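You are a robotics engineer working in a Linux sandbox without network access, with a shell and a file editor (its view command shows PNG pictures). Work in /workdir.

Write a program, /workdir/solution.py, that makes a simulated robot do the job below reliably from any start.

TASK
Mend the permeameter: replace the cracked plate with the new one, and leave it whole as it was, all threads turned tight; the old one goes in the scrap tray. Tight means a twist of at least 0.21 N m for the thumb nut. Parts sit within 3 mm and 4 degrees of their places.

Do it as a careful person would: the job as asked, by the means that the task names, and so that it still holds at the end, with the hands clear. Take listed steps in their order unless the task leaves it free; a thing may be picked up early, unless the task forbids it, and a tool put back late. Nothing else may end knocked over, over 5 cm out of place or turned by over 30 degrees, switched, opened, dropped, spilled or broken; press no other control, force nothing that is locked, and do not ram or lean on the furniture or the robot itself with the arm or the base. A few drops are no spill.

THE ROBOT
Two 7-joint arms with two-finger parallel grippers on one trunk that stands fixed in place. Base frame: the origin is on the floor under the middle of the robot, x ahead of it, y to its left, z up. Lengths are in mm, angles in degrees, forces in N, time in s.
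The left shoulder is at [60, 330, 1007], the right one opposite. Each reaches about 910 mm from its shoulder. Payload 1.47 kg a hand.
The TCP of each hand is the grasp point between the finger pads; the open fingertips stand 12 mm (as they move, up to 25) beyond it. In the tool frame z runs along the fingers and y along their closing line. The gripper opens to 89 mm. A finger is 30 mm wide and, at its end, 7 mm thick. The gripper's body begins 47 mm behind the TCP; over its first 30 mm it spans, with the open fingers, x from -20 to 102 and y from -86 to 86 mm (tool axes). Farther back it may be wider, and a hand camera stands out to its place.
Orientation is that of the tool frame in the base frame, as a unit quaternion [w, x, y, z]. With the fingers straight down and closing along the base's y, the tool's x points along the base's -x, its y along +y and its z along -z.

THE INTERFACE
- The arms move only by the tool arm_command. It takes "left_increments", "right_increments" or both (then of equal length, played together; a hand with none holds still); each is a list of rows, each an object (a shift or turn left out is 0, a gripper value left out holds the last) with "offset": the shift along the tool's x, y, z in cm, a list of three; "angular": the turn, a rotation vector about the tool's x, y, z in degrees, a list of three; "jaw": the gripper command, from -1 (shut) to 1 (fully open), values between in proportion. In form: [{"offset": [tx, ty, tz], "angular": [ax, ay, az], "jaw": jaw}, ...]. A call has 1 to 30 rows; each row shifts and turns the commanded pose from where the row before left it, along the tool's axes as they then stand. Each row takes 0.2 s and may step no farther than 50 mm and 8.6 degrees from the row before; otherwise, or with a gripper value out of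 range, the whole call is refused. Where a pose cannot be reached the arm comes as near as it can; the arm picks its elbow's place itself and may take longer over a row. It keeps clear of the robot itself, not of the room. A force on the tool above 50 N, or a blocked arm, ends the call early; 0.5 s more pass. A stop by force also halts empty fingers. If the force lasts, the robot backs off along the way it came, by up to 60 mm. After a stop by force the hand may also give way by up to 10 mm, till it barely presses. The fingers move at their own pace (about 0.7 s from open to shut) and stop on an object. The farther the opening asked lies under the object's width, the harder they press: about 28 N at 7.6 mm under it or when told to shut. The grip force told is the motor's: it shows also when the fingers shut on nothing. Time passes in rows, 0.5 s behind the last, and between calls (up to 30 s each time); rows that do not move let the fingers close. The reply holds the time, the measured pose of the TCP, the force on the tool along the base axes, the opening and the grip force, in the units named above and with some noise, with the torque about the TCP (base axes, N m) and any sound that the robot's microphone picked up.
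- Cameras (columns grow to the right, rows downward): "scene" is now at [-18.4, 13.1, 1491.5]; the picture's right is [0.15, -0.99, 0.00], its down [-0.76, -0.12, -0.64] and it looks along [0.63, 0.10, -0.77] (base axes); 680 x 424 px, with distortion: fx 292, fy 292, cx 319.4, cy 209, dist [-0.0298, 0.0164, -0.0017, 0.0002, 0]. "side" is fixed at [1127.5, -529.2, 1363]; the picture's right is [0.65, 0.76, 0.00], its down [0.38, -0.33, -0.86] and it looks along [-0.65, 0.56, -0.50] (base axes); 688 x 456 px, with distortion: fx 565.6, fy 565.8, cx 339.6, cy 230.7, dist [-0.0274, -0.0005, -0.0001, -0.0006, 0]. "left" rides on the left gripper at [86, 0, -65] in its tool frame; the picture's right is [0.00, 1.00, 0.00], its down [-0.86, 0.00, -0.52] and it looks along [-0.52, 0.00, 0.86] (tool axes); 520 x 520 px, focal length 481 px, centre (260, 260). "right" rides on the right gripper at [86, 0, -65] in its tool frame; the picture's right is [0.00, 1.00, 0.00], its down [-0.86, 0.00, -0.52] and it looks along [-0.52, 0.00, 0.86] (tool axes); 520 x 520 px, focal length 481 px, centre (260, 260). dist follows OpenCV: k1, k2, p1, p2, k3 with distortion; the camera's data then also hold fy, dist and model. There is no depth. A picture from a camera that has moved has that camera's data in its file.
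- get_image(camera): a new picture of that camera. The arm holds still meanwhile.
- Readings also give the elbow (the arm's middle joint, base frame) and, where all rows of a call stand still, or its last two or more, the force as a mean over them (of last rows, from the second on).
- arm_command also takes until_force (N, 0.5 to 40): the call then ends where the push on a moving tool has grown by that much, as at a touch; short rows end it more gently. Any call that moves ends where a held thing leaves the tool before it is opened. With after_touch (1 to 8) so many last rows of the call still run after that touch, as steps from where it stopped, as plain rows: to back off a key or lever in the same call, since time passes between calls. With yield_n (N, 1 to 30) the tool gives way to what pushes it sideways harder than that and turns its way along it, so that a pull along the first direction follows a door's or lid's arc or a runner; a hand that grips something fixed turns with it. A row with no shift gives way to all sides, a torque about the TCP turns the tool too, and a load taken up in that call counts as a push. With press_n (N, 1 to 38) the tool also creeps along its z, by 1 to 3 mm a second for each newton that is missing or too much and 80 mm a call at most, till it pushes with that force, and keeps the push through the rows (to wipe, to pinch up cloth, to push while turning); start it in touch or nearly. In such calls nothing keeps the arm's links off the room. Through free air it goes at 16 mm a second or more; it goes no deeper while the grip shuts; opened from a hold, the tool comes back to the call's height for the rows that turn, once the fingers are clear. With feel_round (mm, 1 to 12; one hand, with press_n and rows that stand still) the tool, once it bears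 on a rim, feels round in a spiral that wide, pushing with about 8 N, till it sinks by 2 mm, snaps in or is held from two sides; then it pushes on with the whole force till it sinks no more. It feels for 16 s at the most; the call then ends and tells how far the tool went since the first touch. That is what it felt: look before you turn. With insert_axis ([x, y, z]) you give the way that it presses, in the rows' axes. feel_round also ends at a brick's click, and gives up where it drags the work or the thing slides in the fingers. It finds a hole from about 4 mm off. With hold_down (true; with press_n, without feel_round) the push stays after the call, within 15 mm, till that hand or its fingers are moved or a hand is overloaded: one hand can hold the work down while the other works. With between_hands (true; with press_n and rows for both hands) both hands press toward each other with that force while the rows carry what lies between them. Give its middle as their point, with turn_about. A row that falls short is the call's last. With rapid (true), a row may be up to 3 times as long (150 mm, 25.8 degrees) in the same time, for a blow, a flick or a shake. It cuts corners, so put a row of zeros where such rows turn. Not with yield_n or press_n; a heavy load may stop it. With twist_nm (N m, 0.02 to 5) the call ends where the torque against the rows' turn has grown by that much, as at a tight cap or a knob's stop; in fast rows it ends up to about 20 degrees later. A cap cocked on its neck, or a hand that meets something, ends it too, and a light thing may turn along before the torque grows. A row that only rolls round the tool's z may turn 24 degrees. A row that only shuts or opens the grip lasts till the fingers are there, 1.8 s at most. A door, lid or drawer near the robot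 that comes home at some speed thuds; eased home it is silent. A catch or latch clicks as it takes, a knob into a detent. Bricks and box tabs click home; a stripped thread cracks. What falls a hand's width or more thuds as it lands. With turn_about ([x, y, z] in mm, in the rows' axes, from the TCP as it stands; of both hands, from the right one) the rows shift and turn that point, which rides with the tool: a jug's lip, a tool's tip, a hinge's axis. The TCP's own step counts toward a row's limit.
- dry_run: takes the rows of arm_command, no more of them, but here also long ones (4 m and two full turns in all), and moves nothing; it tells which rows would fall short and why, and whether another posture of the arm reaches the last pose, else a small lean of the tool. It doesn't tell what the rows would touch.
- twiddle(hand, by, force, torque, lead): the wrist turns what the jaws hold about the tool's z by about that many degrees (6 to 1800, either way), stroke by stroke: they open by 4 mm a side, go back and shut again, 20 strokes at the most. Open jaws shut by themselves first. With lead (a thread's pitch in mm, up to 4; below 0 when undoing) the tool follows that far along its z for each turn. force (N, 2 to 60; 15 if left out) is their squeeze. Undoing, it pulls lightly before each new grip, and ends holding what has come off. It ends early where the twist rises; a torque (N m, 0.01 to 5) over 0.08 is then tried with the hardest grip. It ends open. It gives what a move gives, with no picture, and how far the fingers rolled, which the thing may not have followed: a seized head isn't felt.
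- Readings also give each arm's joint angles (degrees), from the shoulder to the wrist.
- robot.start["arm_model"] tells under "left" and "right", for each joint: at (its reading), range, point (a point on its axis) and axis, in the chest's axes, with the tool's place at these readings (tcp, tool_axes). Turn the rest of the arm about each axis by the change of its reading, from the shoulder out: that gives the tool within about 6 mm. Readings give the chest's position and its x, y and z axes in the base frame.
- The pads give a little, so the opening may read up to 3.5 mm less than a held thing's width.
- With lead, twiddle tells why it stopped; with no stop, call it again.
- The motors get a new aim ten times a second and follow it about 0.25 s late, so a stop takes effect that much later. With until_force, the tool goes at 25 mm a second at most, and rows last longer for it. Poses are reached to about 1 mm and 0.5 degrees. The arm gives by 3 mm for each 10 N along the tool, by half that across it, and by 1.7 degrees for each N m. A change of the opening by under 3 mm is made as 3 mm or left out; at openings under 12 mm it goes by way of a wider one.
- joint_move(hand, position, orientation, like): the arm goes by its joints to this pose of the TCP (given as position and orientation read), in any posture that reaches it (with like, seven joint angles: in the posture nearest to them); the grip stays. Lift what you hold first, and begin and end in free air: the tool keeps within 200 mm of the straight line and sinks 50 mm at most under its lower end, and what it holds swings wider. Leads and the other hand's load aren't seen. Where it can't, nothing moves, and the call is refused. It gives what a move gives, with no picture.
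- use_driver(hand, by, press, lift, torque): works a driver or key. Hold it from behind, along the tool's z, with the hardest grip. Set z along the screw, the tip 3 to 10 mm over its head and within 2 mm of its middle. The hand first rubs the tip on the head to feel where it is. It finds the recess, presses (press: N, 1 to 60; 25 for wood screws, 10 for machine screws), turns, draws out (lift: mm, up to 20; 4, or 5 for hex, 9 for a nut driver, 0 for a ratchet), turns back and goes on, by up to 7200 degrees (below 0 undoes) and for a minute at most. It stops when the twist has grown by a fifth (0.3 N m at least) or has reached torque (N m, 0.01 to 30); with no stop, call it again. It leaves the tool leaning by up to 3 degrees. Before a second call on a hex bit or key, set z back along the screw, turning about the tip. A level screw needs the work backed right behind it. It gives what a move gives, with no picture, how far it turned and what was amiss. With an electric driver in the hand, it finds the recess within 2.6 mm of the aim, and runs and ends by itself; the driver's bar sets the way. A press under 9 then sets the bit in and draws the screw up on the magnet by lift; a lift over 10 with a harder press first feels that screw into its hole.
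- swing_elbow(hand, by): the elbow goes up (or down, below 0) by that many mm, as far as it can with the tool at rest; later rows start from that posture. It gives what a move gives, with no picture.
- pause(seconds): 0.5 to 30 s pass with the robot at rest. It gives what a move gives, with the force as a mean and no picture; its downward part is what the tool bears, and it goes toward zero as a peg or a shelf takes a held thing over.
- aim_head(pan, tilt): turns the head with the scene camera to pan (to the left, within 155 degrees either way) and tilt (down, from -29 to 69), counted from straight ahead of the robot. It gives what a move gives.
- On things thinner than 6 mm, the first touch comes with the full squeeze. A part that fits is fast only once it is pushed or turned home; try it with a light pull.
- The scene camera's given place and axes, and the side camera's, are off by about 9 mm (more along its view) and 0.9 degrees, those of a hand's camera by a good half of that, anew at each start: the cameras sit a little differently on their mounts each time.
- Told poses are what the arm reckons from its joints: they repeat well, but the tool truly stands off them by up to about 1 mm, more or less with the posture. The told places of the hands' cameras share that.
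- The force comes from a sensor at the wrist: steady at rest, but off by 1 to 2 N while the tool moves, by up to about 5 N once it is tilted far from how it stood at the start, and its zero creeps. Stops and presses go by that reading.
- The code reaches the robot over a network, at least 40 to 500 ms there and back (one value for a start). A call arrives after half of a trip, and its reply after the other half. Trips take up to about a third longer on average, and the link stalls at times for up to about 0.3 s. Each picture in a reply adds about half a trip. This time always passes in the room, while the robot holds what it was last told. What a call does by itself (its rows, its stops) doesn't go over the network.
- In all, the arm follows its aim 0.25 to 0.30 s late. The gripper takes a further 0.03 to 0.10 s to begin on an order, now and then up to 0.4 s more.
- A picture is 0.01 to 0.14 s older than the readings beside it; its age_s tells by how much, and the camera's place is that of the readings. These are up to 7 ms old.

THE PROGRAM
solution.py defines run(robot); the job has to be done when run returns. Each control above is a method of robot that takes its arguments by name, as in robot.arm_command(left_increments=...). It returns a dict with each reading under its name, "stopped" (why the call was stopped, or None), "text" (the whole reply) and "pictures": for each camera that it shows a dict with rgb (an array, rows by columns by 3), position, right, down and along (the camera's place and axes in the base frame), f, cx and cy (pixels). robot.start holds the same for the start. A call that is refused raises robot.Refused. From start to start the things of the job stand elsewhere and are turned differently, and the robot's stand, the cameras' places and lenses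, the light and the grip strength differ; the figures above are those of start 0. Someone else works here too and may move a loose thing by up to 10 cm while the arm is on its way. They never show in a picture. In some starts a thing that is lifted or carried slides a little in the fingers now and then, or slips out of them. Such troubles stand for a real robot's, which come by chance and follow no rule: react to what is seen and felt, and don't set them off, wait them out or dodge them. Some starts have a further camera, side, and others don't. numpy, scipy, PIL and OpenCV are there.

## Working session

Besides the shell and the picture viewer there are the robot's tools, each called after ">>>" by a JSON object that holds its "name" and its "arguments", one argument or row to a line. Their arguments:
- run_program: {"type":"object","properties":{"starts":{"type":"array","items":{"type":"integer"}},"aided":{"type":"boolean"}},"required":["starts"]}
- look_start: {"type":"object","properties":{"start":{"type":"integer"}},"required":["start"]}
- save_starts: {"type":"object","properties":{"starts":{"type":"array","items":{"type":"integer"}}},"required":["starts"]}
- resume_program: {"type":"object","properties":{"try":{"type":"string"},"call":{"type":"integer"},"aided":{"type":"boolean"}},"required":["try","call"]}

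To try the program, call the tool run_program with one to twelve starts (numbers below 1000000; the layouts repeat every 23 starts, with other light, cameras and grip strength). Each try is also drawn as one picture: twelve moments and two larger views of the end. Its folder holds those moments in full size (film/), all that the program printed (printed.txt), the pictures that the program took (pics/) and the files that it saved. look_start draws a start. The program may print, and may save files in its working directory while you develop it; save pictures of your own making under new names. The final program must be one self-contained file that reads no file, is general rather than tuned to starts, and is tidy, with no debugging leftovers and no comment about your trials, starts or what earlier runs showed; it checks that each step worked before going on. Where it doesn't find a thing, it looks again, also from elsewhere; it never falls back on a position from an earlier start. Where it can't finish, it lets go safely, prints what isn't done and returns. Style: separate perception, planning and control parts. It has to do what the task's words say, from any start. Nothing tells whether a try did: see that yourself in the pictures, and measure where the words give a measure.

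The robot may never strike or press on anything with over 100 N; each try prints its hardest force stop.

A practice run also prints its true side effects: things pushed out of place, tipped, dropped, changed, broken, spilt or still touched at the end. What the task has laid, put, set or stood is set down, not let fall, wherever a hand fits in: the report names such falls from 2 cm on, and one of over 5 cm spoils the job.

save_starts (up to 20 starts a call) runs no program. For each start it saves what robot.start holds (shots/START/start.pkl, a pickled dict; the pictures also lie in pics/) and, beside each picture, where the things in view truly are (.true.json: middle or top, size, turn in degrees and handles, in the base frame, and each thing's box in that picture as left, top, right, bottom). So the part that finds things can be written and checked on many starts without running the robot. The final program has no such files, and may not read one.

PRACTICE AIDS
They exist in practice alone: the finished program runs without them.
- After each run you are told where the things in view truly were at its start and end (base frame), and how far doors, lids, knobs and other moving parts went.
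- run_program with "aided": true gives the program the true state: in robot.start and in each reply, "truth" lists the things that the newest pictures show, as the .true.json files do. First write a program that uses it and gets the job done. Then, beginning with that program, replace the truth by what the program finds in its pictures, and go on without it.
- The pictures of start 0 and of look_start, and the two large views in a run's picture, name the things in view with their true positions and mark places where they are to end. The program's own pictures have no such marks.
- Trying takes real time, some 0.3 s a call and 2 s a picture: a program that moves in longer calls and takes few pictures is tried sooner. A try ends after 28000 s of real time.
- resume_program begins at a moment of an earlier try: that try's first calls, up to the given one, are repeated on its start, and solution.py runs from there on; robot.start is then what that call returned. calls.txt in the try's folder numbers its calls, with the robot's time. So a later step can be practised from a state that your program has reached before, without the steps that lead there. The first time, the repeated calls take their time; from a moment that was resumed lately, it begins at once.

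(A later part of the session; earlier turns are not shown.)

```bash
cd /workdir && cat src/p3*
```

```text
# ======================================================================
# PERCEPTION
# ======================================================================

SEARCH_REACH = 130.0


def finger_boxes(opening):
    return [Prism(rectangle(34, 46, 0, sign * (opening / 2 + 22.5)), -50, fingertip(opening) + 1.5, "") for sign in (1, -1)]


def hidden(eye, points, prisms):
    """Which of the points the prisms hide from the eye; all in the prisms' frame."""
    rays = points - eye
    ends = 1 - 0.8 / np.linalg.norm(rays, axis=1)
    out = np.zeros(len(points), bool)
    for prism in prisms:
        if prism.high <= prism.low:
            continue
        normals, offsets = prism.faces
        rate = rays @ normals.T
        cut = (offsets - 0.3 - normals @ eye) / np.where(np.abs(rate) < 1e-9, 1e-9, rate)
        enter = np.where(rate < 0, cut, 0).max(1)
        leave = np.where(rate >= 0, cut, np.inf).min(1)
        out |= enter < np.minimum(leave, ends)
    return out


class Picture:
    """A picture with its camera. `screens` are (pose, prisms) known to stand in the view; `cast` is the camera's tint."""

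    def __init__(self, data, tcp=None, opening=None, mount=np.eye(4), cast=None):
        axes = Rotation.from_matrix(np.column_stack([data["right"], data["down"], data["along"]])).as_matrix()
        self.told, self.screens = pose(data["position"], axes), []
        if tcp is not None:
            self.tool = pose(tcp, axes @ CAMERA[:3, :3].T)
            self.told, self.screens = self.tool @ CAMERA, [(self.tool, finger_boxes(opening))]
        self.camera = self.told @ mount
        self.focal = np.array([data["f"], data.get("fy", data["f"])])
        self.centre = np.array([data["cx"], data["cy"]])
        self.distortion = np.array(data.get("dist", np.zeros(5)), float)
        self.rgb = cv2.GaussianBlur(np.float32(data["rgb"]), (0, 0), 0.7)
        self.tones, self.cast = self._tones(cv2.GaussianBlur(self.rgb, (0, 0), 0.8), cast)
        self.colours = {}
        self.grain = float(np.median(np.linalg.norm(self.rgb[:, 2:] - self.rgb[:, :-2], axis=2))) / 2

    @staticmethod
    def _tones(rgb, cast):
        """Log brightness, red over green and red over blue, counted from the grey of the bench; and that grey's tint."""
        log = np.log(rgb + 4)
        tones = np.dstack([log.mean(2), log[..., 0] - log[..., 1], log[..., 0] - log[..., 2]])
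        sample = tones[::3, ::3].reshape(-1, 3)
        tint = np.abs(sample[:, 1:] - (np.median(sample[:, 1:], 0) if cast is None else cast)).max(1)
        greys = sample[tint <= max(0.25, np.percentile(tint, 2))]
        grey = np.median(greys[greys[:, 0] > np.percentile(greys[:, 0], 70) - 0.5], 0)
        return tones - grey, grey[1:] if cast is None else cast

    def project(self, points):
        local = apply(inverse(self.camera), points)
        x, y = np.moveaxis(local[..., :2] / np.maximum(local[..., 2:], 1.0), -1, 0)
        k1, k2, p1, p2, k3 = self.distortion
        r2 = np.minimum(x * x + y * y, 4.0)
        gain = 1 + r2 * (k1 + r2 * (k2 + r2 * k3))
        bent = np.stack([x * gain + 2 * p1 * x * y + p2 * (r2 + 2 * x * x), y * gain + p1 * (r2 + 2 * y * y) + 2 * p2 * x * y], -1)
        return bent * self.focal + self.centre

    def shows(self, points, margin=3):
        pixels = self.project(points)
        out = np.all((pixels >= margin) & (pixels <= np.array(self.rgb.shape[1::-1]) - 1 - margin), axis=1)
        for place, prisms in self.screens:
            back = inverse(place)
            out[out] = ~hidden(apply(back, self.camera[:3, 3]), apply(back, points[out]), prisms)
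        return out

    @staticmethod
    def sample(layer, pixels):
        return cv2.remap(layer, np.float32(pixels), None, cv2.INTER_LINEAR, borderMode=cv2.BORDER_REPLICATE)

    def colour(self, name):
        """How much each pixel looks like the named colour, from 0 to 1."""
        if name in self.colours:
            return self.colours[name]
        light, red, warm = np.moveaxis(self.tones, -1, 0)

        def above(value, limit, width):
            return np.clip((value - limit) / width + 0.5, 0, 1)

        self.colours[name] = np.float32({
            "blue": lambda: above(-warm, 0.5, 0.3),
            "red": lambda: above(red, 0.62, 0.2),
            "brown": lambda: above(warm, 0.33, 0.15) * above(-red, -0.55, 0.1),
            "black": lambda: above(-light, 0.45, 0.3) * above(-np.abs(warm), -0.3, 0.15),
            "dark": lambda: above(-light, 0.25, 0.2) * above(-np.abs(warm), -0.3, 0.15),
            "white": lambda: above(light, 0.1, 0.25) * above(warm, 0.07, 0.08) * above(-warm, -0.32, 0.1),
            "pale": lambda: above(light, -0.6, 0.3) * above(-np.abs(warm - 0.17), -0.18, 0.1),
        }[name]())
        return self.colours[name]


def visible_edges(picture, shape, place, rough=False):
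    """Points and tangents, in the part's frame, of the edges that the picture should show.

    If `rough`, only the outline of what has the part's colour.
    """
    eye = apply(inverse(place), picture.camera[:3, 3])
    pixel = np.linalg.norm(eye - shape.level * UP) / picture.focal[0]
    points, tangents = [np.zeros((0, 3))], [np.zeros((0, 3))]
    for prism in shape.prisms:
        wanted = prism.edges if not rough else "fsb" if "c" in prism.edges else ""
        flat, along = along_outline(prism.outline, 6 * pixel)
        scale = (prism.high - prism.low) / (pixel * np.linalg.norm(eye - prism.high * UP))
        wall = scale * np.sum((eye[:2] - flat) * along[:, ::-1] * [1, -1], 1)
        for name, level, keep in (("t", prism.high, (wall <= 0.5) | (wall > 4)), ("f", prism.high, wall <= 0.5), ("b", prism.low, wall > 0.5)):
            if name in wanted:
                points.append(np.column_stack([flat[keep], np.full(keep.sum(), level)]))
                tangents.append(np.column_stack([along[keep], np.zeros(keep.sum())]))
        middle = prism.outline.mean(0) - eye[:2]
        angle = wrap(np.degrees(np.arctan2(*(prism.outline - eye[:2]).T[::-1])) - bearing(middle))
        count = int(scale * np.linalg.norm(middle) / 6)
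        if "s" in wanted and count and np.ptp(angle) < 150:
            levels = prism.low + (np.arange(count) + 0.5) / count * (prism.high - prism.low)
            for corner, sign in ((angle.argmin(), 1), (angle.argmax(), -1)):
                points.append(np.column_stack([np.tile(prism.outline[corner], (count, 1)), levels]))
                tangents.append(np.tile(sign * UP, (count, 1)))
    points, tangents = np.vstack(points), np.vstack(tangents)
    keep = picture.shows(apply(place, points)) & ~hidden(eye, points, shape.prisms)
    return points[keep], tangents[keep]


def edge_offsets(picture, pixels, normals, window, colour=None):
    """Along each outward normal: the way to the likeliest edge within about `window` pixels, and its weight.

    With a colour, only a place where that colour ends counts as an edge.
    """
    steps = np.arange(-np.ceil(2 * window) - 2, np.ceil(2 * window) + 3)
    line = pixels[:, None] + steps[:, None] * normals[:, None]
    across = (normals[:, ::-1] * [1, -1])[:, None]
    layer = picture.colour(colour) if colour else picture.rgb
    profile = np.mean([picture.sample(layer, line + k * across) for k in (-1.2, 0, 1.2)], 0)
    drop = (profile[:, :-2] - profile[:, 2:]) / 2
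    slope, floor = (drop, 0.05) if colour else (np.linalg.norm(drop, axis=2), 1.0 + 1.5 * picture.grain)
    before, peak, after, steps = slope[:, :-2], slope[:, 1:-1], slope[:, 2:], steps[2:-2]
    merit = (peak >= before) * (peak > after) * np.sqrt(np.maximum(peak - floor, 0)) * np.exp(-0.5 * (steps / window) ** 2)
    best = np.arange(len(pixels)), merit.argmax(1)
    bend = np.minimum(before[best] - 2 * peak[best] + after[best], -1e-6)
    offset = steps[best[1]] + np.clip(0.5 * (before[best] - after[best]) / bend, -0.5, 0.5)
    return offset, (merit[best] > 0) * np.clip((peak[best] - floor) / (2 * floor), 0, 1)


def twist(vector):
    return pose(vector[:3], rot(vector[3:]))


@dataclass
class Fit:
    place: np.ndarray
    mount: np.ndarray
    support: float      # the share of the model's edges that were found where they should be
    edges: int


def fit_edges(pictures, shape, guess, spread, mount_spread=np.zeros(6), rough=False):
    """Shift the part (and, if allowed, the camera on its mount) till its edges lie on those of the pictures.

    The spreads say how far each of x, y, z and the three turns may be off, in the part's or camera's axes.
    A rough guess is first drawn to the outline of the part's colour.
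    """
    prior = 1 / np.maximum(np.r_[spread, mount_spread], 1e-4) ** 2
    state, found, total = np.zeros(12), 0, 0
    mount = inverse(pictures[0].told) @ pictures[0].camera
    rounds = [(w, shape.colour) for w in (20, 14, 10, 6, 4)] if rough else [(6, None), (4, None)]
    for window, colour in rounds + [(w, None) for w in (3, 2.5, 2, 1.5, 1.2, 1.2)]:
        normal, pull = np.diag(prior), -prior * state
        place, found, total = guess @ twist(state[:6]), 0, 0
        for picture in pictures:
            picture.camera = picture.told @ mount @ twist(state[6:])
            points, tangents = visible_edges(picture, shape, place, bool(colour))
            if not len(points):
                continue
            world = apply(place, points)
            pixels = picture.project(world)
            normals = (picture.project(apply(place, points + 0.1 * tangents)) - pixels)[:, ::-1] * [-1, 1]
            normals /= np.maximum(np.linalg.norm(normals, axis=1, keepdims=True), 1e-9)
            offset, weight = edge_offsets(picture, pixels, normals, window, colour)
            found, total = found + np.sum((weight > 0) * (np.abs(offset) < 1.5)), total + len(points)
            local = apply(inverse(picture.camera), world)
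            by_camera = np.column_stack([normals, -np.sum(normals * local[:, :2], 1) / local[:, 2]]) * picture.focal[0] / local[:, 2:]
            by_part = by_camera @ picture.camera[:3, :3].T @ place[:3, :3]
            slopes = np.hstack([by_part, np.radians(np.cross(points, by_part)), -by_camera, -np.radians(np.cross(local, by_camera))])
            weight = weight / (1 + (offset / (0.7 * window)) ** 2) / (16 if colour else 4)
            normal, pull = normal + slopes.T @ (weight[:, None] * slopes), pull + slopes.T @ (weight * offset)
        state += np.linalg.solve(normal, pull)
    return Fit(guess @ twist(state[:6]), mount @ twist(state[6:]), found / max(total, 1), total)


def level_grid(middle, reach, step, z):
    """Points of a level square, indexed [y, x]."""
    offsets = np.arange(-reach, reach + step / 2, step)
    x, y = np.meshgrid(middle[0] + offsets, middle[1] + offsets)
    return np.dstack([x, y, np.full_like(x, z)])


def stamp(outline, yaw, step, grow=0.0):
    """A turned outline, grown by a margin, as a mask on a grid."""
    half = int((np.linalg.norm(outline, axis=1).max() + 14) / step) + 1
    corners = outline @ rot(yaw * UP)[:2, :2].T / step + half
    mask = cv2.fillPoly(np.zeros((2 * half + 1,) * 2, np.uint8), [np.int32(np.round(corners * 16))], 1, shift=4)
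    return ndimage.distance_transform_edt(mask == 0) * step <= grow


def blobs(picture, shape, floor, middle, reach, count=3):
    """The likeliest places of a part standing at height `floor`, by the colour and outline of its face."""
    step = max(2.0, reach / 100)
    grid = level_grid(middle, reach + 80, step, floor + shape.level)
    seen = np.float32(picture.shows(grid.reshape(-1, 3)).reshape(grid.shape[:2]))
    colour = picture.sample(picture.colour(shape.colour), picture.project(grid)) * seen

    def mean_over(mask):
        kernel = np.float32(mask) / mask.sum()
        share = cv2.filter2D(seen, -1, kernel, borderType=cv2.BORDER_CONSTANT)
        return cv2.filter2D(colour, -1, kernel, borderType=cv2.BORDER_CONSTANT) / np.maximum(share, 0.2), share

    yaws = np.arange(0, 180, 7.5) if shape.period == 180 else [0.0]
    scores = []
    for yaw in yaws:
        inside, share = mean_over(stamp(shape.face, yaw, step))
        around, _ = mean_over(stamp(shape.face, yaw, step, 12) & ~stamp(shape.face, yaw, step, 2))
        scores.append((inside - around) * np.clip(share / 0.7, 0, 1))
    best, turn = np.max(scores, 0), np.argmax(scores, 0)
    best[np.linalg.norm(grid[..., :2] - middle[:2], axis=2) > reach] = 0
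    found = []
    while len(found) < count and best.max() > 0.25:
        cell = np.unravel_index(best.argmax(), best.shape)
        found.append((float(best[cell]), upright(grid[cell] - shape.level * UP, yaws[turn[cell]])))
        best[np.linalg.norm(grid - grid[cell], axis=2) < 1.5 * np.linalg.norm(shape.face, axis=1).min()] = 0
    return found


def purity(picture, shape, place):
    """How much of the part's visible face has the part's colour; white may lie in shade, and black may gleam."""
    points = face_points(shape.face, shape.level, (0.5, 0.65, 0.8))
    eye = apply(inverse(place), picture.camera[:3, 3])
    points = apply(place, points[picture.shows(apply(place, points)) & ~hidden(eye, points, shape.prisms)])
    if len(points) < 8:
        return 0.0
    colour = picture.colour({"white": "pale", "black": "dark"}.get(shape.colour, shape.colour))
    return float(picture.sample(colour, picture.project(points)[None]).mean())


def best_fit(picture, shape, guesses, spread, rough=False):
    """The best of the fits from several guesses, or None if none has both the edges and the colour."""
    if shape is NUT:
        guesses = [guess @ upright((0, 0, 0), turn) for guess in guesses for turn in (0, 17, 34)]
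    fits = [fit_edges([picture], shape, guess, spread, rough=rough) for guess in guesses]
    fits = [fit for fit in fits if fit.edges >= 22 and fit.support > 0.62 and purity(picture, shape, fit.place) > 0.55]
    return max(fits, key=lambda fit: fit.support, default=None)


def find(picture, shape, expected, reach, depth=0.3, possible=lambda point: True):
    """Where an upright part stands, within `reach` of where it is expected; None if it is not seen.

    `depth` is how far its height may seem to be off; `possible` tells whether it can stand at a point.
    """
    spread = [6, 6, depth, 0, 0, 10 if shape.period else 0]
    fit = best_fit(picture, shape, [expected], spread)
    if fit is None or fit.support < 0.85 or not possible(fit.place[:3, 3]):
        fits = [fit]
        for _, place in blobs(picture, shape, expected[2, 3], expected[:3, 3], reach):
            hidden_turn = shape.period == 180 and len(shape.face) == len(BASE.face)
            turns = np.arange(0, 180, 10) if hidden_turn else [0]
            fits.append(best_fit(picture, shape, [place @ upright((0, 0, 0), turn) for turn in turns], spread, True))
        fits = [f for f in fits if f and possible(f.place[:3, 3])]
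        fit = max(fits, key=lambda f: f.support - span(f.place[:3, 3], expected[:3, 3]) / 1000, default=None)
    if fit is None:
        return None
    turn = wrap(yaw_of(fit.place) - yaw_of(expected), shape.period) if shape.period else 0.0
    return upright(fit.place[:3, 3], yaw_of(expected) + turn)


def find_whole(picture, shape, expected, reach):
    """As `find`, but only if most of the thing is in the picture."""
    place = find(picture, shape, expected, reach)
    rim = face_points(shape.face, shape.level, [1])
    return place if place is not None and picture.shows(apply(place, rim)).mean() > 0.7 else None


def find_cell(picture, stacks, expected):
    """Where the cell stands, if it is seen with one of these stacks of parts on it."""
    shape, spread = cell_shape(stacks[0]), [3, 3, 0, 0, 0, 3]
    fit = fit_edges([picture], shape, expected, spread)
    if fit.support < 0.9:
        guesses = [fit.place @ upright((x, y, 0), turn) for x, y in circle(5, count=6) for turn in (-3, 3)]
        fit = max([fit] + [fit_edges([picture], shape, guess, spread) for guess in guesses], key=lambda f: f.support)
    if fit.edges >= 50 and fit.support > 0.75:
        return fit.place
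    places = (find(picture, cell_shape(stack), expected, SEARCH_REACH) for stack in stacks)
    return next((place for place in places if place is not None), None)


def find_on_cell(picture, part, seat):
    """The pose of a part that lies on the cell, be it seated or caught higher up; None if it is not there."""
    spread = [3, 3, 3, 3, 3, 10 if part.shape.period else 0]
    fit = best_fit(picture, part.shape, [seat], spread)
    if fit is None or fit.support < 0.8:
        rises = np.linspace(0, part.entry - part.seat[2], 5)
        fits = [fit, best_fit(picture, part.shape, [shifted(seat, rise * UP) for rise in rises], [8, 8, 4, 8, 8, spread[5]], True)]
        fit = max((f for f in fits if f), key=lambda f: f.support, default=None)
    if fit is None:
        return None
    height, play = (fit.place[2, 3], 3) if part.shape is NUT else (seat[2, 3], 0)
    if abs(fit.place[2, 3] - height) < 2.5 and tilt_of(fit.place) < 4:
        level = best_fit(picture, part.shape, [upright([*fit.place[:2, 3], height], yaw_of(fit.place))], [3, 3, play, 0, 0, spread[5]])
        if level is not None and level.support > fit.support - 0.1:
            return level.place
    return fit.place


def find_in_hand(picture, shape, held):
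    """A gripped part's pose in the tool's axes, given how it was thought to sit; None if it is not made out.

    The pads leave it free only to slide between them and to tip about their closing line.
    """
    guess, yaw = picture.tool @ held, {HEAD.period: 2, NUT.period: 10}.get(shape.period, 0)
    slides = [(x, 0, z) for x in (0, -4, 4) for z in (0, -3, -6, -9, 3)]
    best, needed = None, 0.0
    for shifts, tips in ((slides[:1], [0]), (slides, [0]), (slides, [-20, -12, -5, 5, 12, 20])):
        guesses = [guess @ pose(shift, rot([0, tip, 0])) for shift in shifts for tip in tips]
        spread = [3, 1.5, 3, 0, 5 * any(tips), yaw]
        fit = best_fit(picture, shape, guesses, spread)
        if fit is not None and fit.support > needed + 0.1 * any(tips):
            best, needed = fit_edges([picture], shape, fit.place, spread), fit.support
        if needed > 0.82:
            break
    if best is None:
        return None
    change = inverse(guess) @ best.place
    tip = np.degrees(np.arctan2(change[0, 2], change[2, 2]))
    return held @ pose(change[:3, 3], rot([0, tip, 0])) @ upright((0, 0, 0), yaw_of(change) if shape is HEAD else 0.0)


def calibrate(pictures, places, shape):
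    """The camera's true seat on the hand, and the part's pose, from views all round and what each of them found."""
    rows = [np.hstack([np.eye(3), -picture.told[:3, :3]]) for picture in pictures] + [np.eye(6)[3:] / 20]
    values = [apply(place, shape.level * UP) for place in places] + [np.zeros(3)]
    solution = np.linalg.lstsq(np.vstack(rows), np.concatenate(values), rcond=None)[0]
    for picture in pictures:
        picture.camera = picture.told @ pose(solution[3:])
    yaw = yaw_of(places[0]) + np.mean([wrap(yaw_of(place) - yaw_of(places[0]), 180) for place in places])
    return fit_edges(pictures, shape, upright(solution[:3] - shape.level * UP, yaw), [4, 4, 4, 0, 0, 3],
                     [4, 4, 6, 0.6, 0.6, 0.6], rough=True)


def plain_votes(picture, grid, start):
    """+1 where the picture shows bare top joined to the cells marked `start`, -1 where it shows anything else."""
    pixels = picture.project(grid)
    seen = picture.shows(grid.reshape(-1, 3)).reshape(grid.shape[:2])
    smooth = cv2.GaussianBlur(picture.tones, (0, 0), max(1.0, picture.focal[0] / 240)) * [1, 3, 3]
    slope = np.sqrt(sum(np.sum(np.gradient(smooth, axis=k) ** 2, 2) for k in (0, 1)))
    slope = picture.sample(cv2.dilate(np.float32(slope), np.ones((3, 3))), pixels)
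    tones = picture.sample(np.float32(smooth), pixels)
    if not np.any(seen & start):
        return np.zeros(grid.shape[:2])
    like = np.abs(tones - np.median(tones[seen & start], 0)).max(2) < 0.33
    plain = ndimage.binary_opening(seen & like & (slope < 0.006 + 2.2 * np.median(slope[seen & start])), iterations=2)
    labels, _ = ndimage.label(plain)
    joined = np.isin(labels, labels[plain & start])
    return np.where(joined, 1.0, -1.0) * ndimage.binary_erosion(seen, iterations=3)
```

```bash
cd /workdir && cat src/p4* src/p5*
```

```text
# ======================================================================
# PLANNING
# ======================================================================

TRAVEL_HEIGHT = 172.0       # of the empty hand over the bench: it then clears the cell
CARRY_HEIGHT = 35.0         # of a held part: it clears the tray, and has not far to fall should it slip
ROLLS = (180, 160, 200, 140, 220, 120, 240, 100, 260, 80, 280, 60, 300)     # at 180 the hand's camera points outward
LEANS = tuple(range(0, 34, 2))
MAP_STEP = 4.0


def azimuth(side, point):
    return bearing(point - SHOULDER[side])


def slack(side, tool):
    """How far the arm is from its full stretch at this pose."""
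    axis = tool[:3, 2]
    arm = tool[:3, 3] - WRIST_BACK * axis - SHOULDER[side]
    along = arm @ axis
    return ARM_LENGTH - np.hypot(along, np.linalg.norm(arm - along * axis) - WRIST_ASIDE)


def in_reach(side, tool, pivot):
    """The pose, leaned outward about a point by as much as the arm needs to reach it."""
    for _ in range(40):
        if slack(side, tool) < 5:
            tool = turned_about(tool, pivot, lean_toward(azimuth(side, pivot), 1.0))
    return tool


def raised_to(side, tool, z):
    tool = at_height(tool, z)
    return in_reach(side, tool, tool[:3, 3])


def aloft(side, tool, level):
    """The pose, raised to travel over a bench at this level."""
    return raised_to(side, tool, max(level + TRAVEL_HEIGHT, tool[2, 3]))


def way(side, roll, corners, step, turn):
    """Poses along straight legs, turning the way round that keeps the wrist, now at this roll, off its limit."""
    tools = [corners[0]]
    for start, end in zip(corners, corners[1:]):
        (yaw0, swing0), (yaw1, swing1) = yaw_and_swing(start), yaw_and_swing(end)
        now, then = azimuth(side, start[:3, 3]) + roll, azimuth(side, end[:3, 3])
        yaw0, yaw1 = now + wrap(yaw0 - now), then + (yaw1 - then) % 360
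        shift = end[:3, 3] - start[:3, 3]
        if abs(wrap(yaw1 - yaw0)) < 3 and np.linalg.norm(shift[:2]) < 10:
            yaw1 = yaw0 + wrap(yaw1 - yaw0)
        count = int(max(np.linalg.norm(shift) / step, np.hypot(yaw1 - yaw0, np.linalg.norm(swing1 - swing0)) / turn)) + 1
        tools += [tool_pose(start[:3, 3] + t * shift, yaw0 + t * (yaw1 - yaw0), swing0 + t * (swing1 - swing0))
                  for t in np.arange(1, count + 1) / count]
        roll = yaw1 - then
    return tools


def view_pose(side, target, level, distance, roll, pitch=0.0, aside=0.0):
    """A pose from which the hand's camera looks at a point, or a little aside of it; None if there is none."""
    yaw = azimuth(side, target) + roll
    turn = tool_pose((0, 0, 0), yaw, lean_toward(yaw, pitch))
    for away in np.arange(distance, distance + 130, 10):
        tool = in_reach(side, shifted(turn, target - apply(turn @ CAMERA, [aside, 0, away])), target)
        if tool[2, 3] > level + TRAVEL_HEIGHT - 10:
            return tool if slack(side, tool) >= 5 and tilt_of(tool) < 36 else None
    return None


def views_all_round(side, target, level, backward):
    views = [(220, 50, 0, 30), (190, 115, 12, -30), (230, 180, -8, 0), (190, 245, 12, 30), (220, 310, -8, -30)]
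    return [view_pose(side, target, level, *view) for view in views[::-1 if backward else 1]]


def nominal_hold(part, lean=0.0):
    """The part's pose in the tool's axes, when gripped with the fingers leaning about their closing line."""
    tool, tip = tool_pose((0, 0, 0), 0.0, lean_toward(180, lean)), fingertip(part.width)
    pinch, lowest = apply(tool, [[-min(0.4 * lean, 8), 0, tip], [-15, 0, tip]])
    return inverse(shifted(tool, [-pinch[0], 0, part.tips - lowest[2]]))


def tipped(held, lean):
    """The hold with which a plate is leaned further than it was gripped, its lower edge on the floor."""
    return held @ inverse(turned_about(np.eye(4), [27, 0, 0], lean_toward(180, lean)))


def tool_for(side, held, point, roll):
    """The tool's pose when the part that it holds stands at a point."""
    return upright(point, azimuth(side, point) + roll) @ inverse(held)


def rolls_along(side, place):
    """The rolls at which the pads are parallel to a thing's long side, the easiest first."""
    roll = (yaw_of(place) - azimuth(side, place[:3, 3])) % 180
    return sorted((r for r in (roll, roll + 180) if 40 <= r <= 320), key=lambda r: abs(r - 180))


def lean_needed(side, part, point):
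    fits = (lean for lean in LEANS if slack(side, tool_for(side, nominal_hold(part, lean), point, 180)) >= 7)
    return next(fits, np.inf)


def nut_slack(side, cell):
    """The arm's slack where it has to lift the farther nut straight off its post."""
    return min(slack(side, tool_pose(apply(cell, [x, 0, POST_TOP + 35]), 0.0)) for x in (-POST_X, POST_X))


def drawn_near(side, cell):
    """The place to which the cell has to be slid for this arm to work on it."""
    while nut_slack(side, cell) < 20:
        cell = shifted(cell, -direction(azimuth(side, cell[:3, 3])))
    return cell


def gaps(points, solids):
    """How far each point is from the solids, given as (pose, prisms), or from the room below them."""
    least = np.full(len(points), np.inf)
    for place, prisms in solids:
        local = apply(inverse(place), points)
        for normals, offsets in (prism.faces for prism in prisms):
            least = np.minimum(least, (local @ normals[:-1].T - offsets[:-1]).max(1))
    return least


class Bench:
    """What is known of the bench and of the things on it."""

    def __init__(self):
        self.nuts = [Part("thumb nut", NUT, 31, 3.0, (x, 0, 93), POST_TOP) for x in (POST_X, -POST_X)]
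        self.head = Part("head", HEAD, 32, 12.5, (0, 0, 71), POST_TOP - HEAD_DISC_TOP)
        self.ring = Part("soil ring", RING, 54, 16.0, (0, 0, 31), PIN_TOP)
        self.old_plate = Part("cracked plate", OLD_PLATE, 54, 0.5, (0, 0, GASKET_TOP), PIN_TOP)
        self.new_plate = Part("new plate", NEW_PLATE, 54, 0.5, (0, 0, GASKET_TOP), PIN_TOP)
        self.tray = Part("scrap tray", TRAY)
        self.stack = [self.old_plate, self.ring, self.head, *self.nuts]     # what is on the base, from the bottom up
        self.loose = [self.new_plate, self.tray]                            # what stands on the bench
        self.cell = Part("cell", cell_shape(self.stack, untouched=True))
        self.level = USUAL_BENCH_HEIGHT
        self.grid = self.room = self.headroom = None

    def seat_of(self, part):
        return self.cell.place @ pose(part.seat)

    def in_tray(self, point):
        return self.tray.place is not None and bool(np.all(np.abs(apply(inverse(self.tray.place), point)[:2]) < [55, 38]))

    def standing(self, part, place):
        """The pose, brought to the height of the bench or of the tray's floor."""
        return at_height(place, self.level + TRAY_FLOOR * (part is not self.tray and self.in_tray(place[:3, 3])))

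    def others(self, *but):
        return [(part.place, TRAY_WALLS if part is self.tray else part.shape.prisms)
                for part in self.loose if part not in but and part.place is not None]

    def solids(self, *but):
        return [(self.cell.place, CELL_BULK)] + self.others(*but)

    def cell_solid(self):
        return self.cell.place, cell_shape(self.stack).prisms

    def screens(self, sought):
        """The things that are high enough to hide something."""
        return self.others(sought, self.old_plate, self.new_plate, *self.nuts)

    def may_stand(self, part, point):
        """A thing can't stand within the cell, and one nut is not to be taken for the other."""
        twins = [(other.place, other.shape.prisms) for other in self.loose if other is not part and other.shape is part.shape]
        return part is self.cell or gaps(point[None], twins + [self.cell_solid()])[0] > 5

    def chart(self, close_ups, overview):
        """Map the bare top, and whatever else stands on it, from pictures taken round the cell."""
        self.grid = level_grid(self.cell.place[:3, 3], 560, MAP_STEP, self.level)
        apart = gaps(self.grid.reshape(-1, 3), self.solids()).reshape(self.grid.shape[:2])
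        start = (apart > 15) & (np.linalg.norm(self.grid - self.cell.place[:3, 3], axis=2) < 110)
        for picture in (*close_ups, overview):
            picture.screens += [(self.cell.place, self.cell.shape.prisms)] + self.others()
        near = sum(plain_votes(picture, self.grid, start) for picture in close_ups)
        votes = near + 0.5 * plain_votes(overview, self.grid, start)
        bare = (votes > 0) & ndimage.binary_dilation(near > 0, iterations=3)
        strange = ndimage.binary_opening((votes < 0) & (apart > 35) & np.maximum.accumulate(bare, axis=1), iterations=7)
        self.room = ndimage.distance_transform_edt(bare) * MAP_STEP
        self.headroom = (ndimage.distance_transform_edt(~strange) - ndimage.distance_transform_edt(strange)) * MAP_STEP

    def read(self, layer, points):
        cells = (points[:, :2] - self.grid[0, 0, :2]) / MAP_STEP
        return ndimage.map_coordinates(layer, cells.T[::-1], order=1)

    def rule_out(self, point):
        self.room = np.minimum(self.room, np.maximum(np.linalg.norm(self.grid - point, axis=2) - 30, 0))

    def clearance(self, tool, part, solids):
        """Room round the open hand. Unknown things are taken to rise steeply; they count against a pose but don't forbid it."""
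        points = apply(tool, hand_points(part.opening))
        unknown = np.min(self.read(self.headroom, points) + 0.5 * (points[:, 2] - self.level))
        return min(gaps(points, solids).min(), max(unknown, 1.0))

    def plan_reach(self, side, part, holds, point, rolls, solids):
        """The first hold and pose in reach with room for the hand, else the roomiest; None if there is none."""
        best, most = None, 0.0
        for held, roll in itertools.product(holds, rolls):
            tool = tool_for(side, held, point, roll)
            room = self.clearance(tool, part, solids) if slack(side, tool) >= 6 else 0.0
            if room >= 8:
                return held, tool
            if room > most:
                best, most = (held, tool), room
        return best

    def plan_grip(self, side, part, leans):
        rolls = rolls_along(side, part.place) if part.shape is HEAD else ROLLS
        return self.plan_reach(side, part, [nominal_hold(part, lean) for lean in leans], part.place[:3, 3], rolls, self.solids(part))

    def plan_scrap(self, side, held):
        point = apply(self.tray.place, TRAY_FLOOR * UP)
        return self.plan_reach(side, self.old_plate, [tipped(held, lean) for lean in LEANS[:8]], point, ROLLS, self.solids())

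    def plan_cell(self, side, held, point):
        """In the cell the fingers pass between the pins, across the line of the posts."""
        roll = rolls_along(side, self.cell.place)[0]
        return upright(point, azimuth(side, self.cell.place[:3, 3]) + roll) @ inverse(held)

    def plan_parking(self, side, part, held, taker):
        """A pose at which to set a held part down on bare top, where the taker's arm can grip it from straight above."""
        points = self.grid[::2, ::2][self.room[::2, ::2] > 25]
        far = {name: np.linalg.norm(points[:, :2] - shoulder[:2], axis=1) for name, shoulder in SHOULDER.items()}
        shared = np.maximum(*far.values())
        cost = np.linalg.norm(points - self.cell.place[:3, 3], axis=1) + 3 * np.maximum(760 - shared if taker == side else shared - 680, 0)
        solids, rim = self.solids(part), face_points(part.shape.face, 1.0, [1])
        radius = np.linalg.norm(rim, axis=1).min()
        holds = [tipped(held, lean) for lean in LEANS[:5]] if part.thin else [held]
        for apart, margin in ((40, 30), (30, 20), (20, 10)):
            good = (gaps(points, solids) > radius + apart) & (self.read(self.room, points) > radius + margin)
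            good &= (far[taker] > 380) & (far[taker] < 700) & (far[side] < 800)
            for hold, point in itertools.product(holds, points[good][np.argsort(cost[good])]):
                for roll in ROLLS[:9]:
                    tool = tool_for(side, hold, point, roll)
                    outline = apply(upright(point, azimuth(side, point) + roll), rim)
                    if (slack(side, tool) >= 12 and self.read(self.room, outline).min() >= margin
                            and gaps(outline, solids).min() >= apart and self.clearance(tool, part, solids) >= apart / 2):
                        return tool, point
        return None

    def lowest_safe(self, points):
        """How low each point may be as it passes over the bench."""
        height = np.clip(2 * (8 - self.read(self.headroom, points)), CARRY_HEIGHT, TRAVEL_HEIGHT)
        for place, prisms in [self.cell_solid()] + self.others():
            local = apply(inverse(place), points)
            for prism in prisms:
                normals, offsets = prism.faces
                over = (local @ normals[:-2].T - offsets[:-2]).max(1) < 14
                height[over] = np.maximum(height[over], prism.high + 9)
        return self.level + height

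    def plan_carry(self, side, roll, part, held, start, goal):
        """A low way for a held part, straight or through the gap between the posts; it ends over the goal."""
        underside = np.vstack([face_points(prism.outline, prism.low, (1, 0.5)) for prism in part.shape.prisms])
        points, cell = np.vstack([apply(held, underside), hand_points(part.width)]), self.cell.place
        gates = [[shifted(end, y * cell[:3, 1])] for end in (start, goal) if span(end[:3, 3], cell[:3, 3]) < 20 for y in (-85, 85)]
        ways = []
        for gate in [[]] + gates:
            tools = way(side, roll, [start, *gate, goal], 12.0, 6.0)
            for _ in range(2):
                swept = np.vstack([apply(tool, points) for tool in tools])
                lifts = (self.lowest_safe(swept) - swept[:, 2]).reshape(len(tools), -1).max(1)
                heights = ndimage.maximum_filter1d(lifts + [tool[2, 3] for tool in tools], 3)
                tools = [raised_to(side, tool, z) for tool, z in zip(tools, heights)]
            ways.append(tools)
        return min(ways, key=lambda tools: max(tool[2, 3] + 3 * tilt_of(tool) for tool in tools) + len(tools))
# ======================================================================
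# CONTROL
# ======================================================================

TOUCH = 3.5         # N
SNUG = 0.08         # N m
TIGHT = 0.32        # N m, half as much again as is asked
UNDO = 0.8          # N m


class Mishap(Exception):
    """A step did not go as it should; it can be tried again."""


class OutOfReach(Mishap):
    """The arm fell short of a pose."""


def rows_through(tools, step):
    """The rows that lead from the first pose through the others."""
    rows = []
    for here, there in zip(tools, tools[1:]):
        change = inverse(here) @ there
        shift, turn = change[:3, 3], rotvec(change[:3, :3])
        count = int(max(np.linalg.norm(shift) / step, np.linalg.norm(turn) / 8.4)) + 1
        rows += [{"offset": (rot(-k * turn / count) @ shift / count / 10).tolist(), "angular": (turn / count).tolist()} for k in range(count)]
    return rows


class Link:
    """The robot, with its latest readings."""

    def __init__(self, robot):
        self.robot, self.readings = robot, robot.start

    def call(self, name, **arguments):
        try:
            self.readings = getattr(self.robot, name)(**arguments)
        except self.robot.Refused as refusal:
            raise Mishap(f"the robot refused: {refusal}") from refusal
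        return self.readings

    def picture(self, camera):
        return self.robot.get_image(camera=camera)["pictures"][camera]

    def look_from_head(self, pan):
        self.call("aim_head", pan=pan, tilt=48)
        return Picture(self.picture("scene"))


class Hand:
    """One arm with its gripper and camera. `load` is the part in its fingers and `held` that part's pose there."""

    def __init__(self, link, side, bench):
        self.link, self.side, self.bench = link, side, bench
        self.aim, self.resting = self.pose, False
        self.mount, self.cast, self.calibrated = np.eye(4), None, False
        self.load, self.held = None, None

    def read(self, name):
        return np.array(self.link.readings[f"{self.side}_{name}"], float)

    @property
    def pose(self):
        w, x, y, z = self.read("orientation")
        return pose(self.read("position"), Rotation.from_quat([x, y, z, w]).as_matrix())

    @property
    def roll(self):
        return 180 + self.read("joint angles")[6] * (1 if self.side == "left" else -1)

    @property
    def opening(self):
        return float(self.read("grip_width"))

    def grips(self, part):
        return part.width - 5 < self.opening < part.width + 3 and self.read("gripper_force") > 5

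    def play(self, rows, **options):
        """Run the rows; tells why they were stopped, if they were."""
        self.resting = False
        for first in range(0, len(rows), 30):
            batch = rows[first:first + 30]
            reply = self.link.call("arm_command", **{f"{self.side}_increments": batch}, **options)
            short = "out of reach" in reply["text"]
            for row in batch:
                self.aim = self.aim @ pose(10 * np.array(row.get("offset", [0, 0, 0])), rot(row.get("angular", [0, 0, 0])))
            if reply["stopped"] or short or "press_n" in options:
                self.aim = self.pose
            if self.load and not self.grips(self.load):
                lost = self.let_go()
                raise Mishap(f"the {lost.name} slipped out of the fingers")
            if short:
                raise OutOfReach("a pose was out of reach")
            if reply["stopped"]:
                return reply["stopped"]
        return None

    def follow(self, tools, step):
        stopped = self.play(rows_through([self.aim, *tools], step))
        if stopped:
            raise Mishap(f"the arm was stopped: {stopped}")

    def move(self, target, step=30.0):
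        self.follow(way(self.side, self.roll, [self.aim, target], step, 8.0)[1:], step)

    def carry(self, goal):
        self.follow(self.bench.plan_carry(self.side, self.roll, self.load, self.held, self.aim, goal), 15.0)

    def feel(self, target, step=1.0, force=TOUCH):
        """Move toward a pose; tells whether something was touched on the way."""
        return self.play(rows_through(way(self.side, self.roll, [self.aim, target], step, 8.0), step), until_force=force) is not None

    def approach(self, target):
        if self.feel(target, 4.0, TOUCH + 1.5):
            raise Mishap("something is in the hand's way")

    def trim(self, target):
        """Take out most of what the arm has fallen short of a pose."""
        for _ in range(4):
            self.play([{}])
            error = inverse(self.pose) @ target
            shift, turn = error[:3, 3], rotvec(error[:3, :3])
            if np.linalg.norm(shift[:2]) < 0.45 and abs(shift[2]) < 1.0 and np.linalg.norm(turn) < 0.5:
                break
            self.move(self.aim @ pose(0.6 * shift, rot(0.6 * turn)))
        self.aim = target

    def rise(self):
        if self.aim[2, 3] < self.bench.level + TRAVEL_HEIGHT - 12:
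            self.move(aloft(self.side, self.aim, self.bench.level), 20.0)

    def hover(self, target):
        self.rise()
        self.move(aloft(self.side, target, self.bench.level))

    def rest(self):
        """Stand by, up and to the side, out of the other arm's way and of the head's view."""
        if not self.resting:
            point = SHOULDER[self.side] + [270, np.copysign(100, SHOULDER[self.side][1]), 113]
            self.hover(tool_pose(point, azimuth(self.side, point) + np.clip(self.roll, 60, 300)))
            self.resting = True

    def jaws(self, opening):
        self.play([{"jaw": float(np.clip(2 * opening / WIDE_OPEN - 1, -1, 1))}])

    def shut_on(self, part):
        self.jaws(part.width - 15)
        if not self.grips(part):
            raise Mishap(f"the fingers closed to {self.opening:.0f} mm, not on the {part.name}")

    def let_go(self):
        """Open the fingers; the part is then thought to stand where it was held."""
        part, self.load = self.load, None
        place = self.pose @ self.held
        part.place = self.bench.standing(part, upright(place[:3, 3], yaw_of(place)))
        self.bench.loose.append(part)
        self.jaws(part.opening)
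        return part

    def look(self):
        self.play([{}])
        picture = Picture(self.link.picture(self.side), self.pose[:3, 3], self.opening, self.mount, self.cast)
        self.cast = picture.cast
        return picture

    def check_hold(self):
        """See how the part sits in the fingers; tells how far that is from how it was thought to."""
        before, seen = self.held, find_in_hand(self.look(), self.load.shape, self.held)
        self.held = before if seen is None else seen
        return np.linalg.norm(self.held[:3, 3] - before[:3, 3])

    def touch_down(self, tool, margin):
        """Come down gently on what should be met at this pose; tells how far above it that was."""
        self.approach(shifted(tool, margin * UP))
        if not self.feel(shifted(tool, -margin * UP)):
            raise Mishap("there was nothing to be felt below")
        self.play([{}])
        self.aim = self.pose
        return self.aim[2, 3] - tool[2, 3]

    def put_down(self, tool):
        """Lower the held part till it stands, and leave it there."""
        if self.touch_down(tool, 11.0) > 8:
            raise Mishap(f"the {self.load.name} came down on something")
        self.let_go()
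        self.move(shifted(self.aim, 20 * UP), 8.0)
        self.rise()

    def ease_in(self, tool):
        """Lower the held part along its guides; tells whether it has come down to this pose.

        If it catches, it is pressed lightly, and then felt round. A part that slides in the fingers ends a little early.
        """
        if not self.feel(shifted(tool, -4 * UP), 1.3):
            return False
        for allowance, options in ((3.0, {}), (6.0, {"feel_round": 3})):
            if self.pose[2, 3] > tool[2, 3] + allowance:
                self.play([{}] * 10, press_n=8, **options)
        return self.pose[2, 3] < tool[2, 3] + 6.0

    def grasp(self, part, tool, floor):
        """Grip a part from above. A thin one is gripped at a height felt from the floor beside it."""
        if part.thin:
            low = part.tips - floor + (fingertip(part.width) - fingertip(part.opening)) * abs(tool[2, 2])
            error = self.touch_down(shifted(tool, -low * UP), 5.0)
            if error > 4:
                raise Mishap(f"the fingers came down on something beside the {part.name}")
            tool = shifted(tool, error * UP)
            self.move(tool)
        else:
            self.approach(tool)
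        self.shut_on(part)

    def twiddle(self, seated, raised, by, torque):
        """Turn a nut that stands `raised` over the pose in which it is gripped when seated; tells why that ended early, if it did."""
        calls = int(np.ceil(abs(by) / 900))
        for _ in range(calls):
            tool = tool_pose(seated[:3, 3] + np.clip(raised, 0, THREAD_TRAVEL) * UP, yaw_and_swing(self.aim)[0])
            self.move(tool)
            self.trim(tool)
            reply = self.link.call("twiddle", hand=self.side, by=float(by / calls), force=15 if by > 0 else 25, torque=torque,
                                   lead=float(np.copysign(PITCH, by)))
            self.aim = self.pose
            if reply["stopped"]:
                return reply["stopped"]
            raised -= reply["fingers rolled"] / 360 * PITCH
        return ""
```

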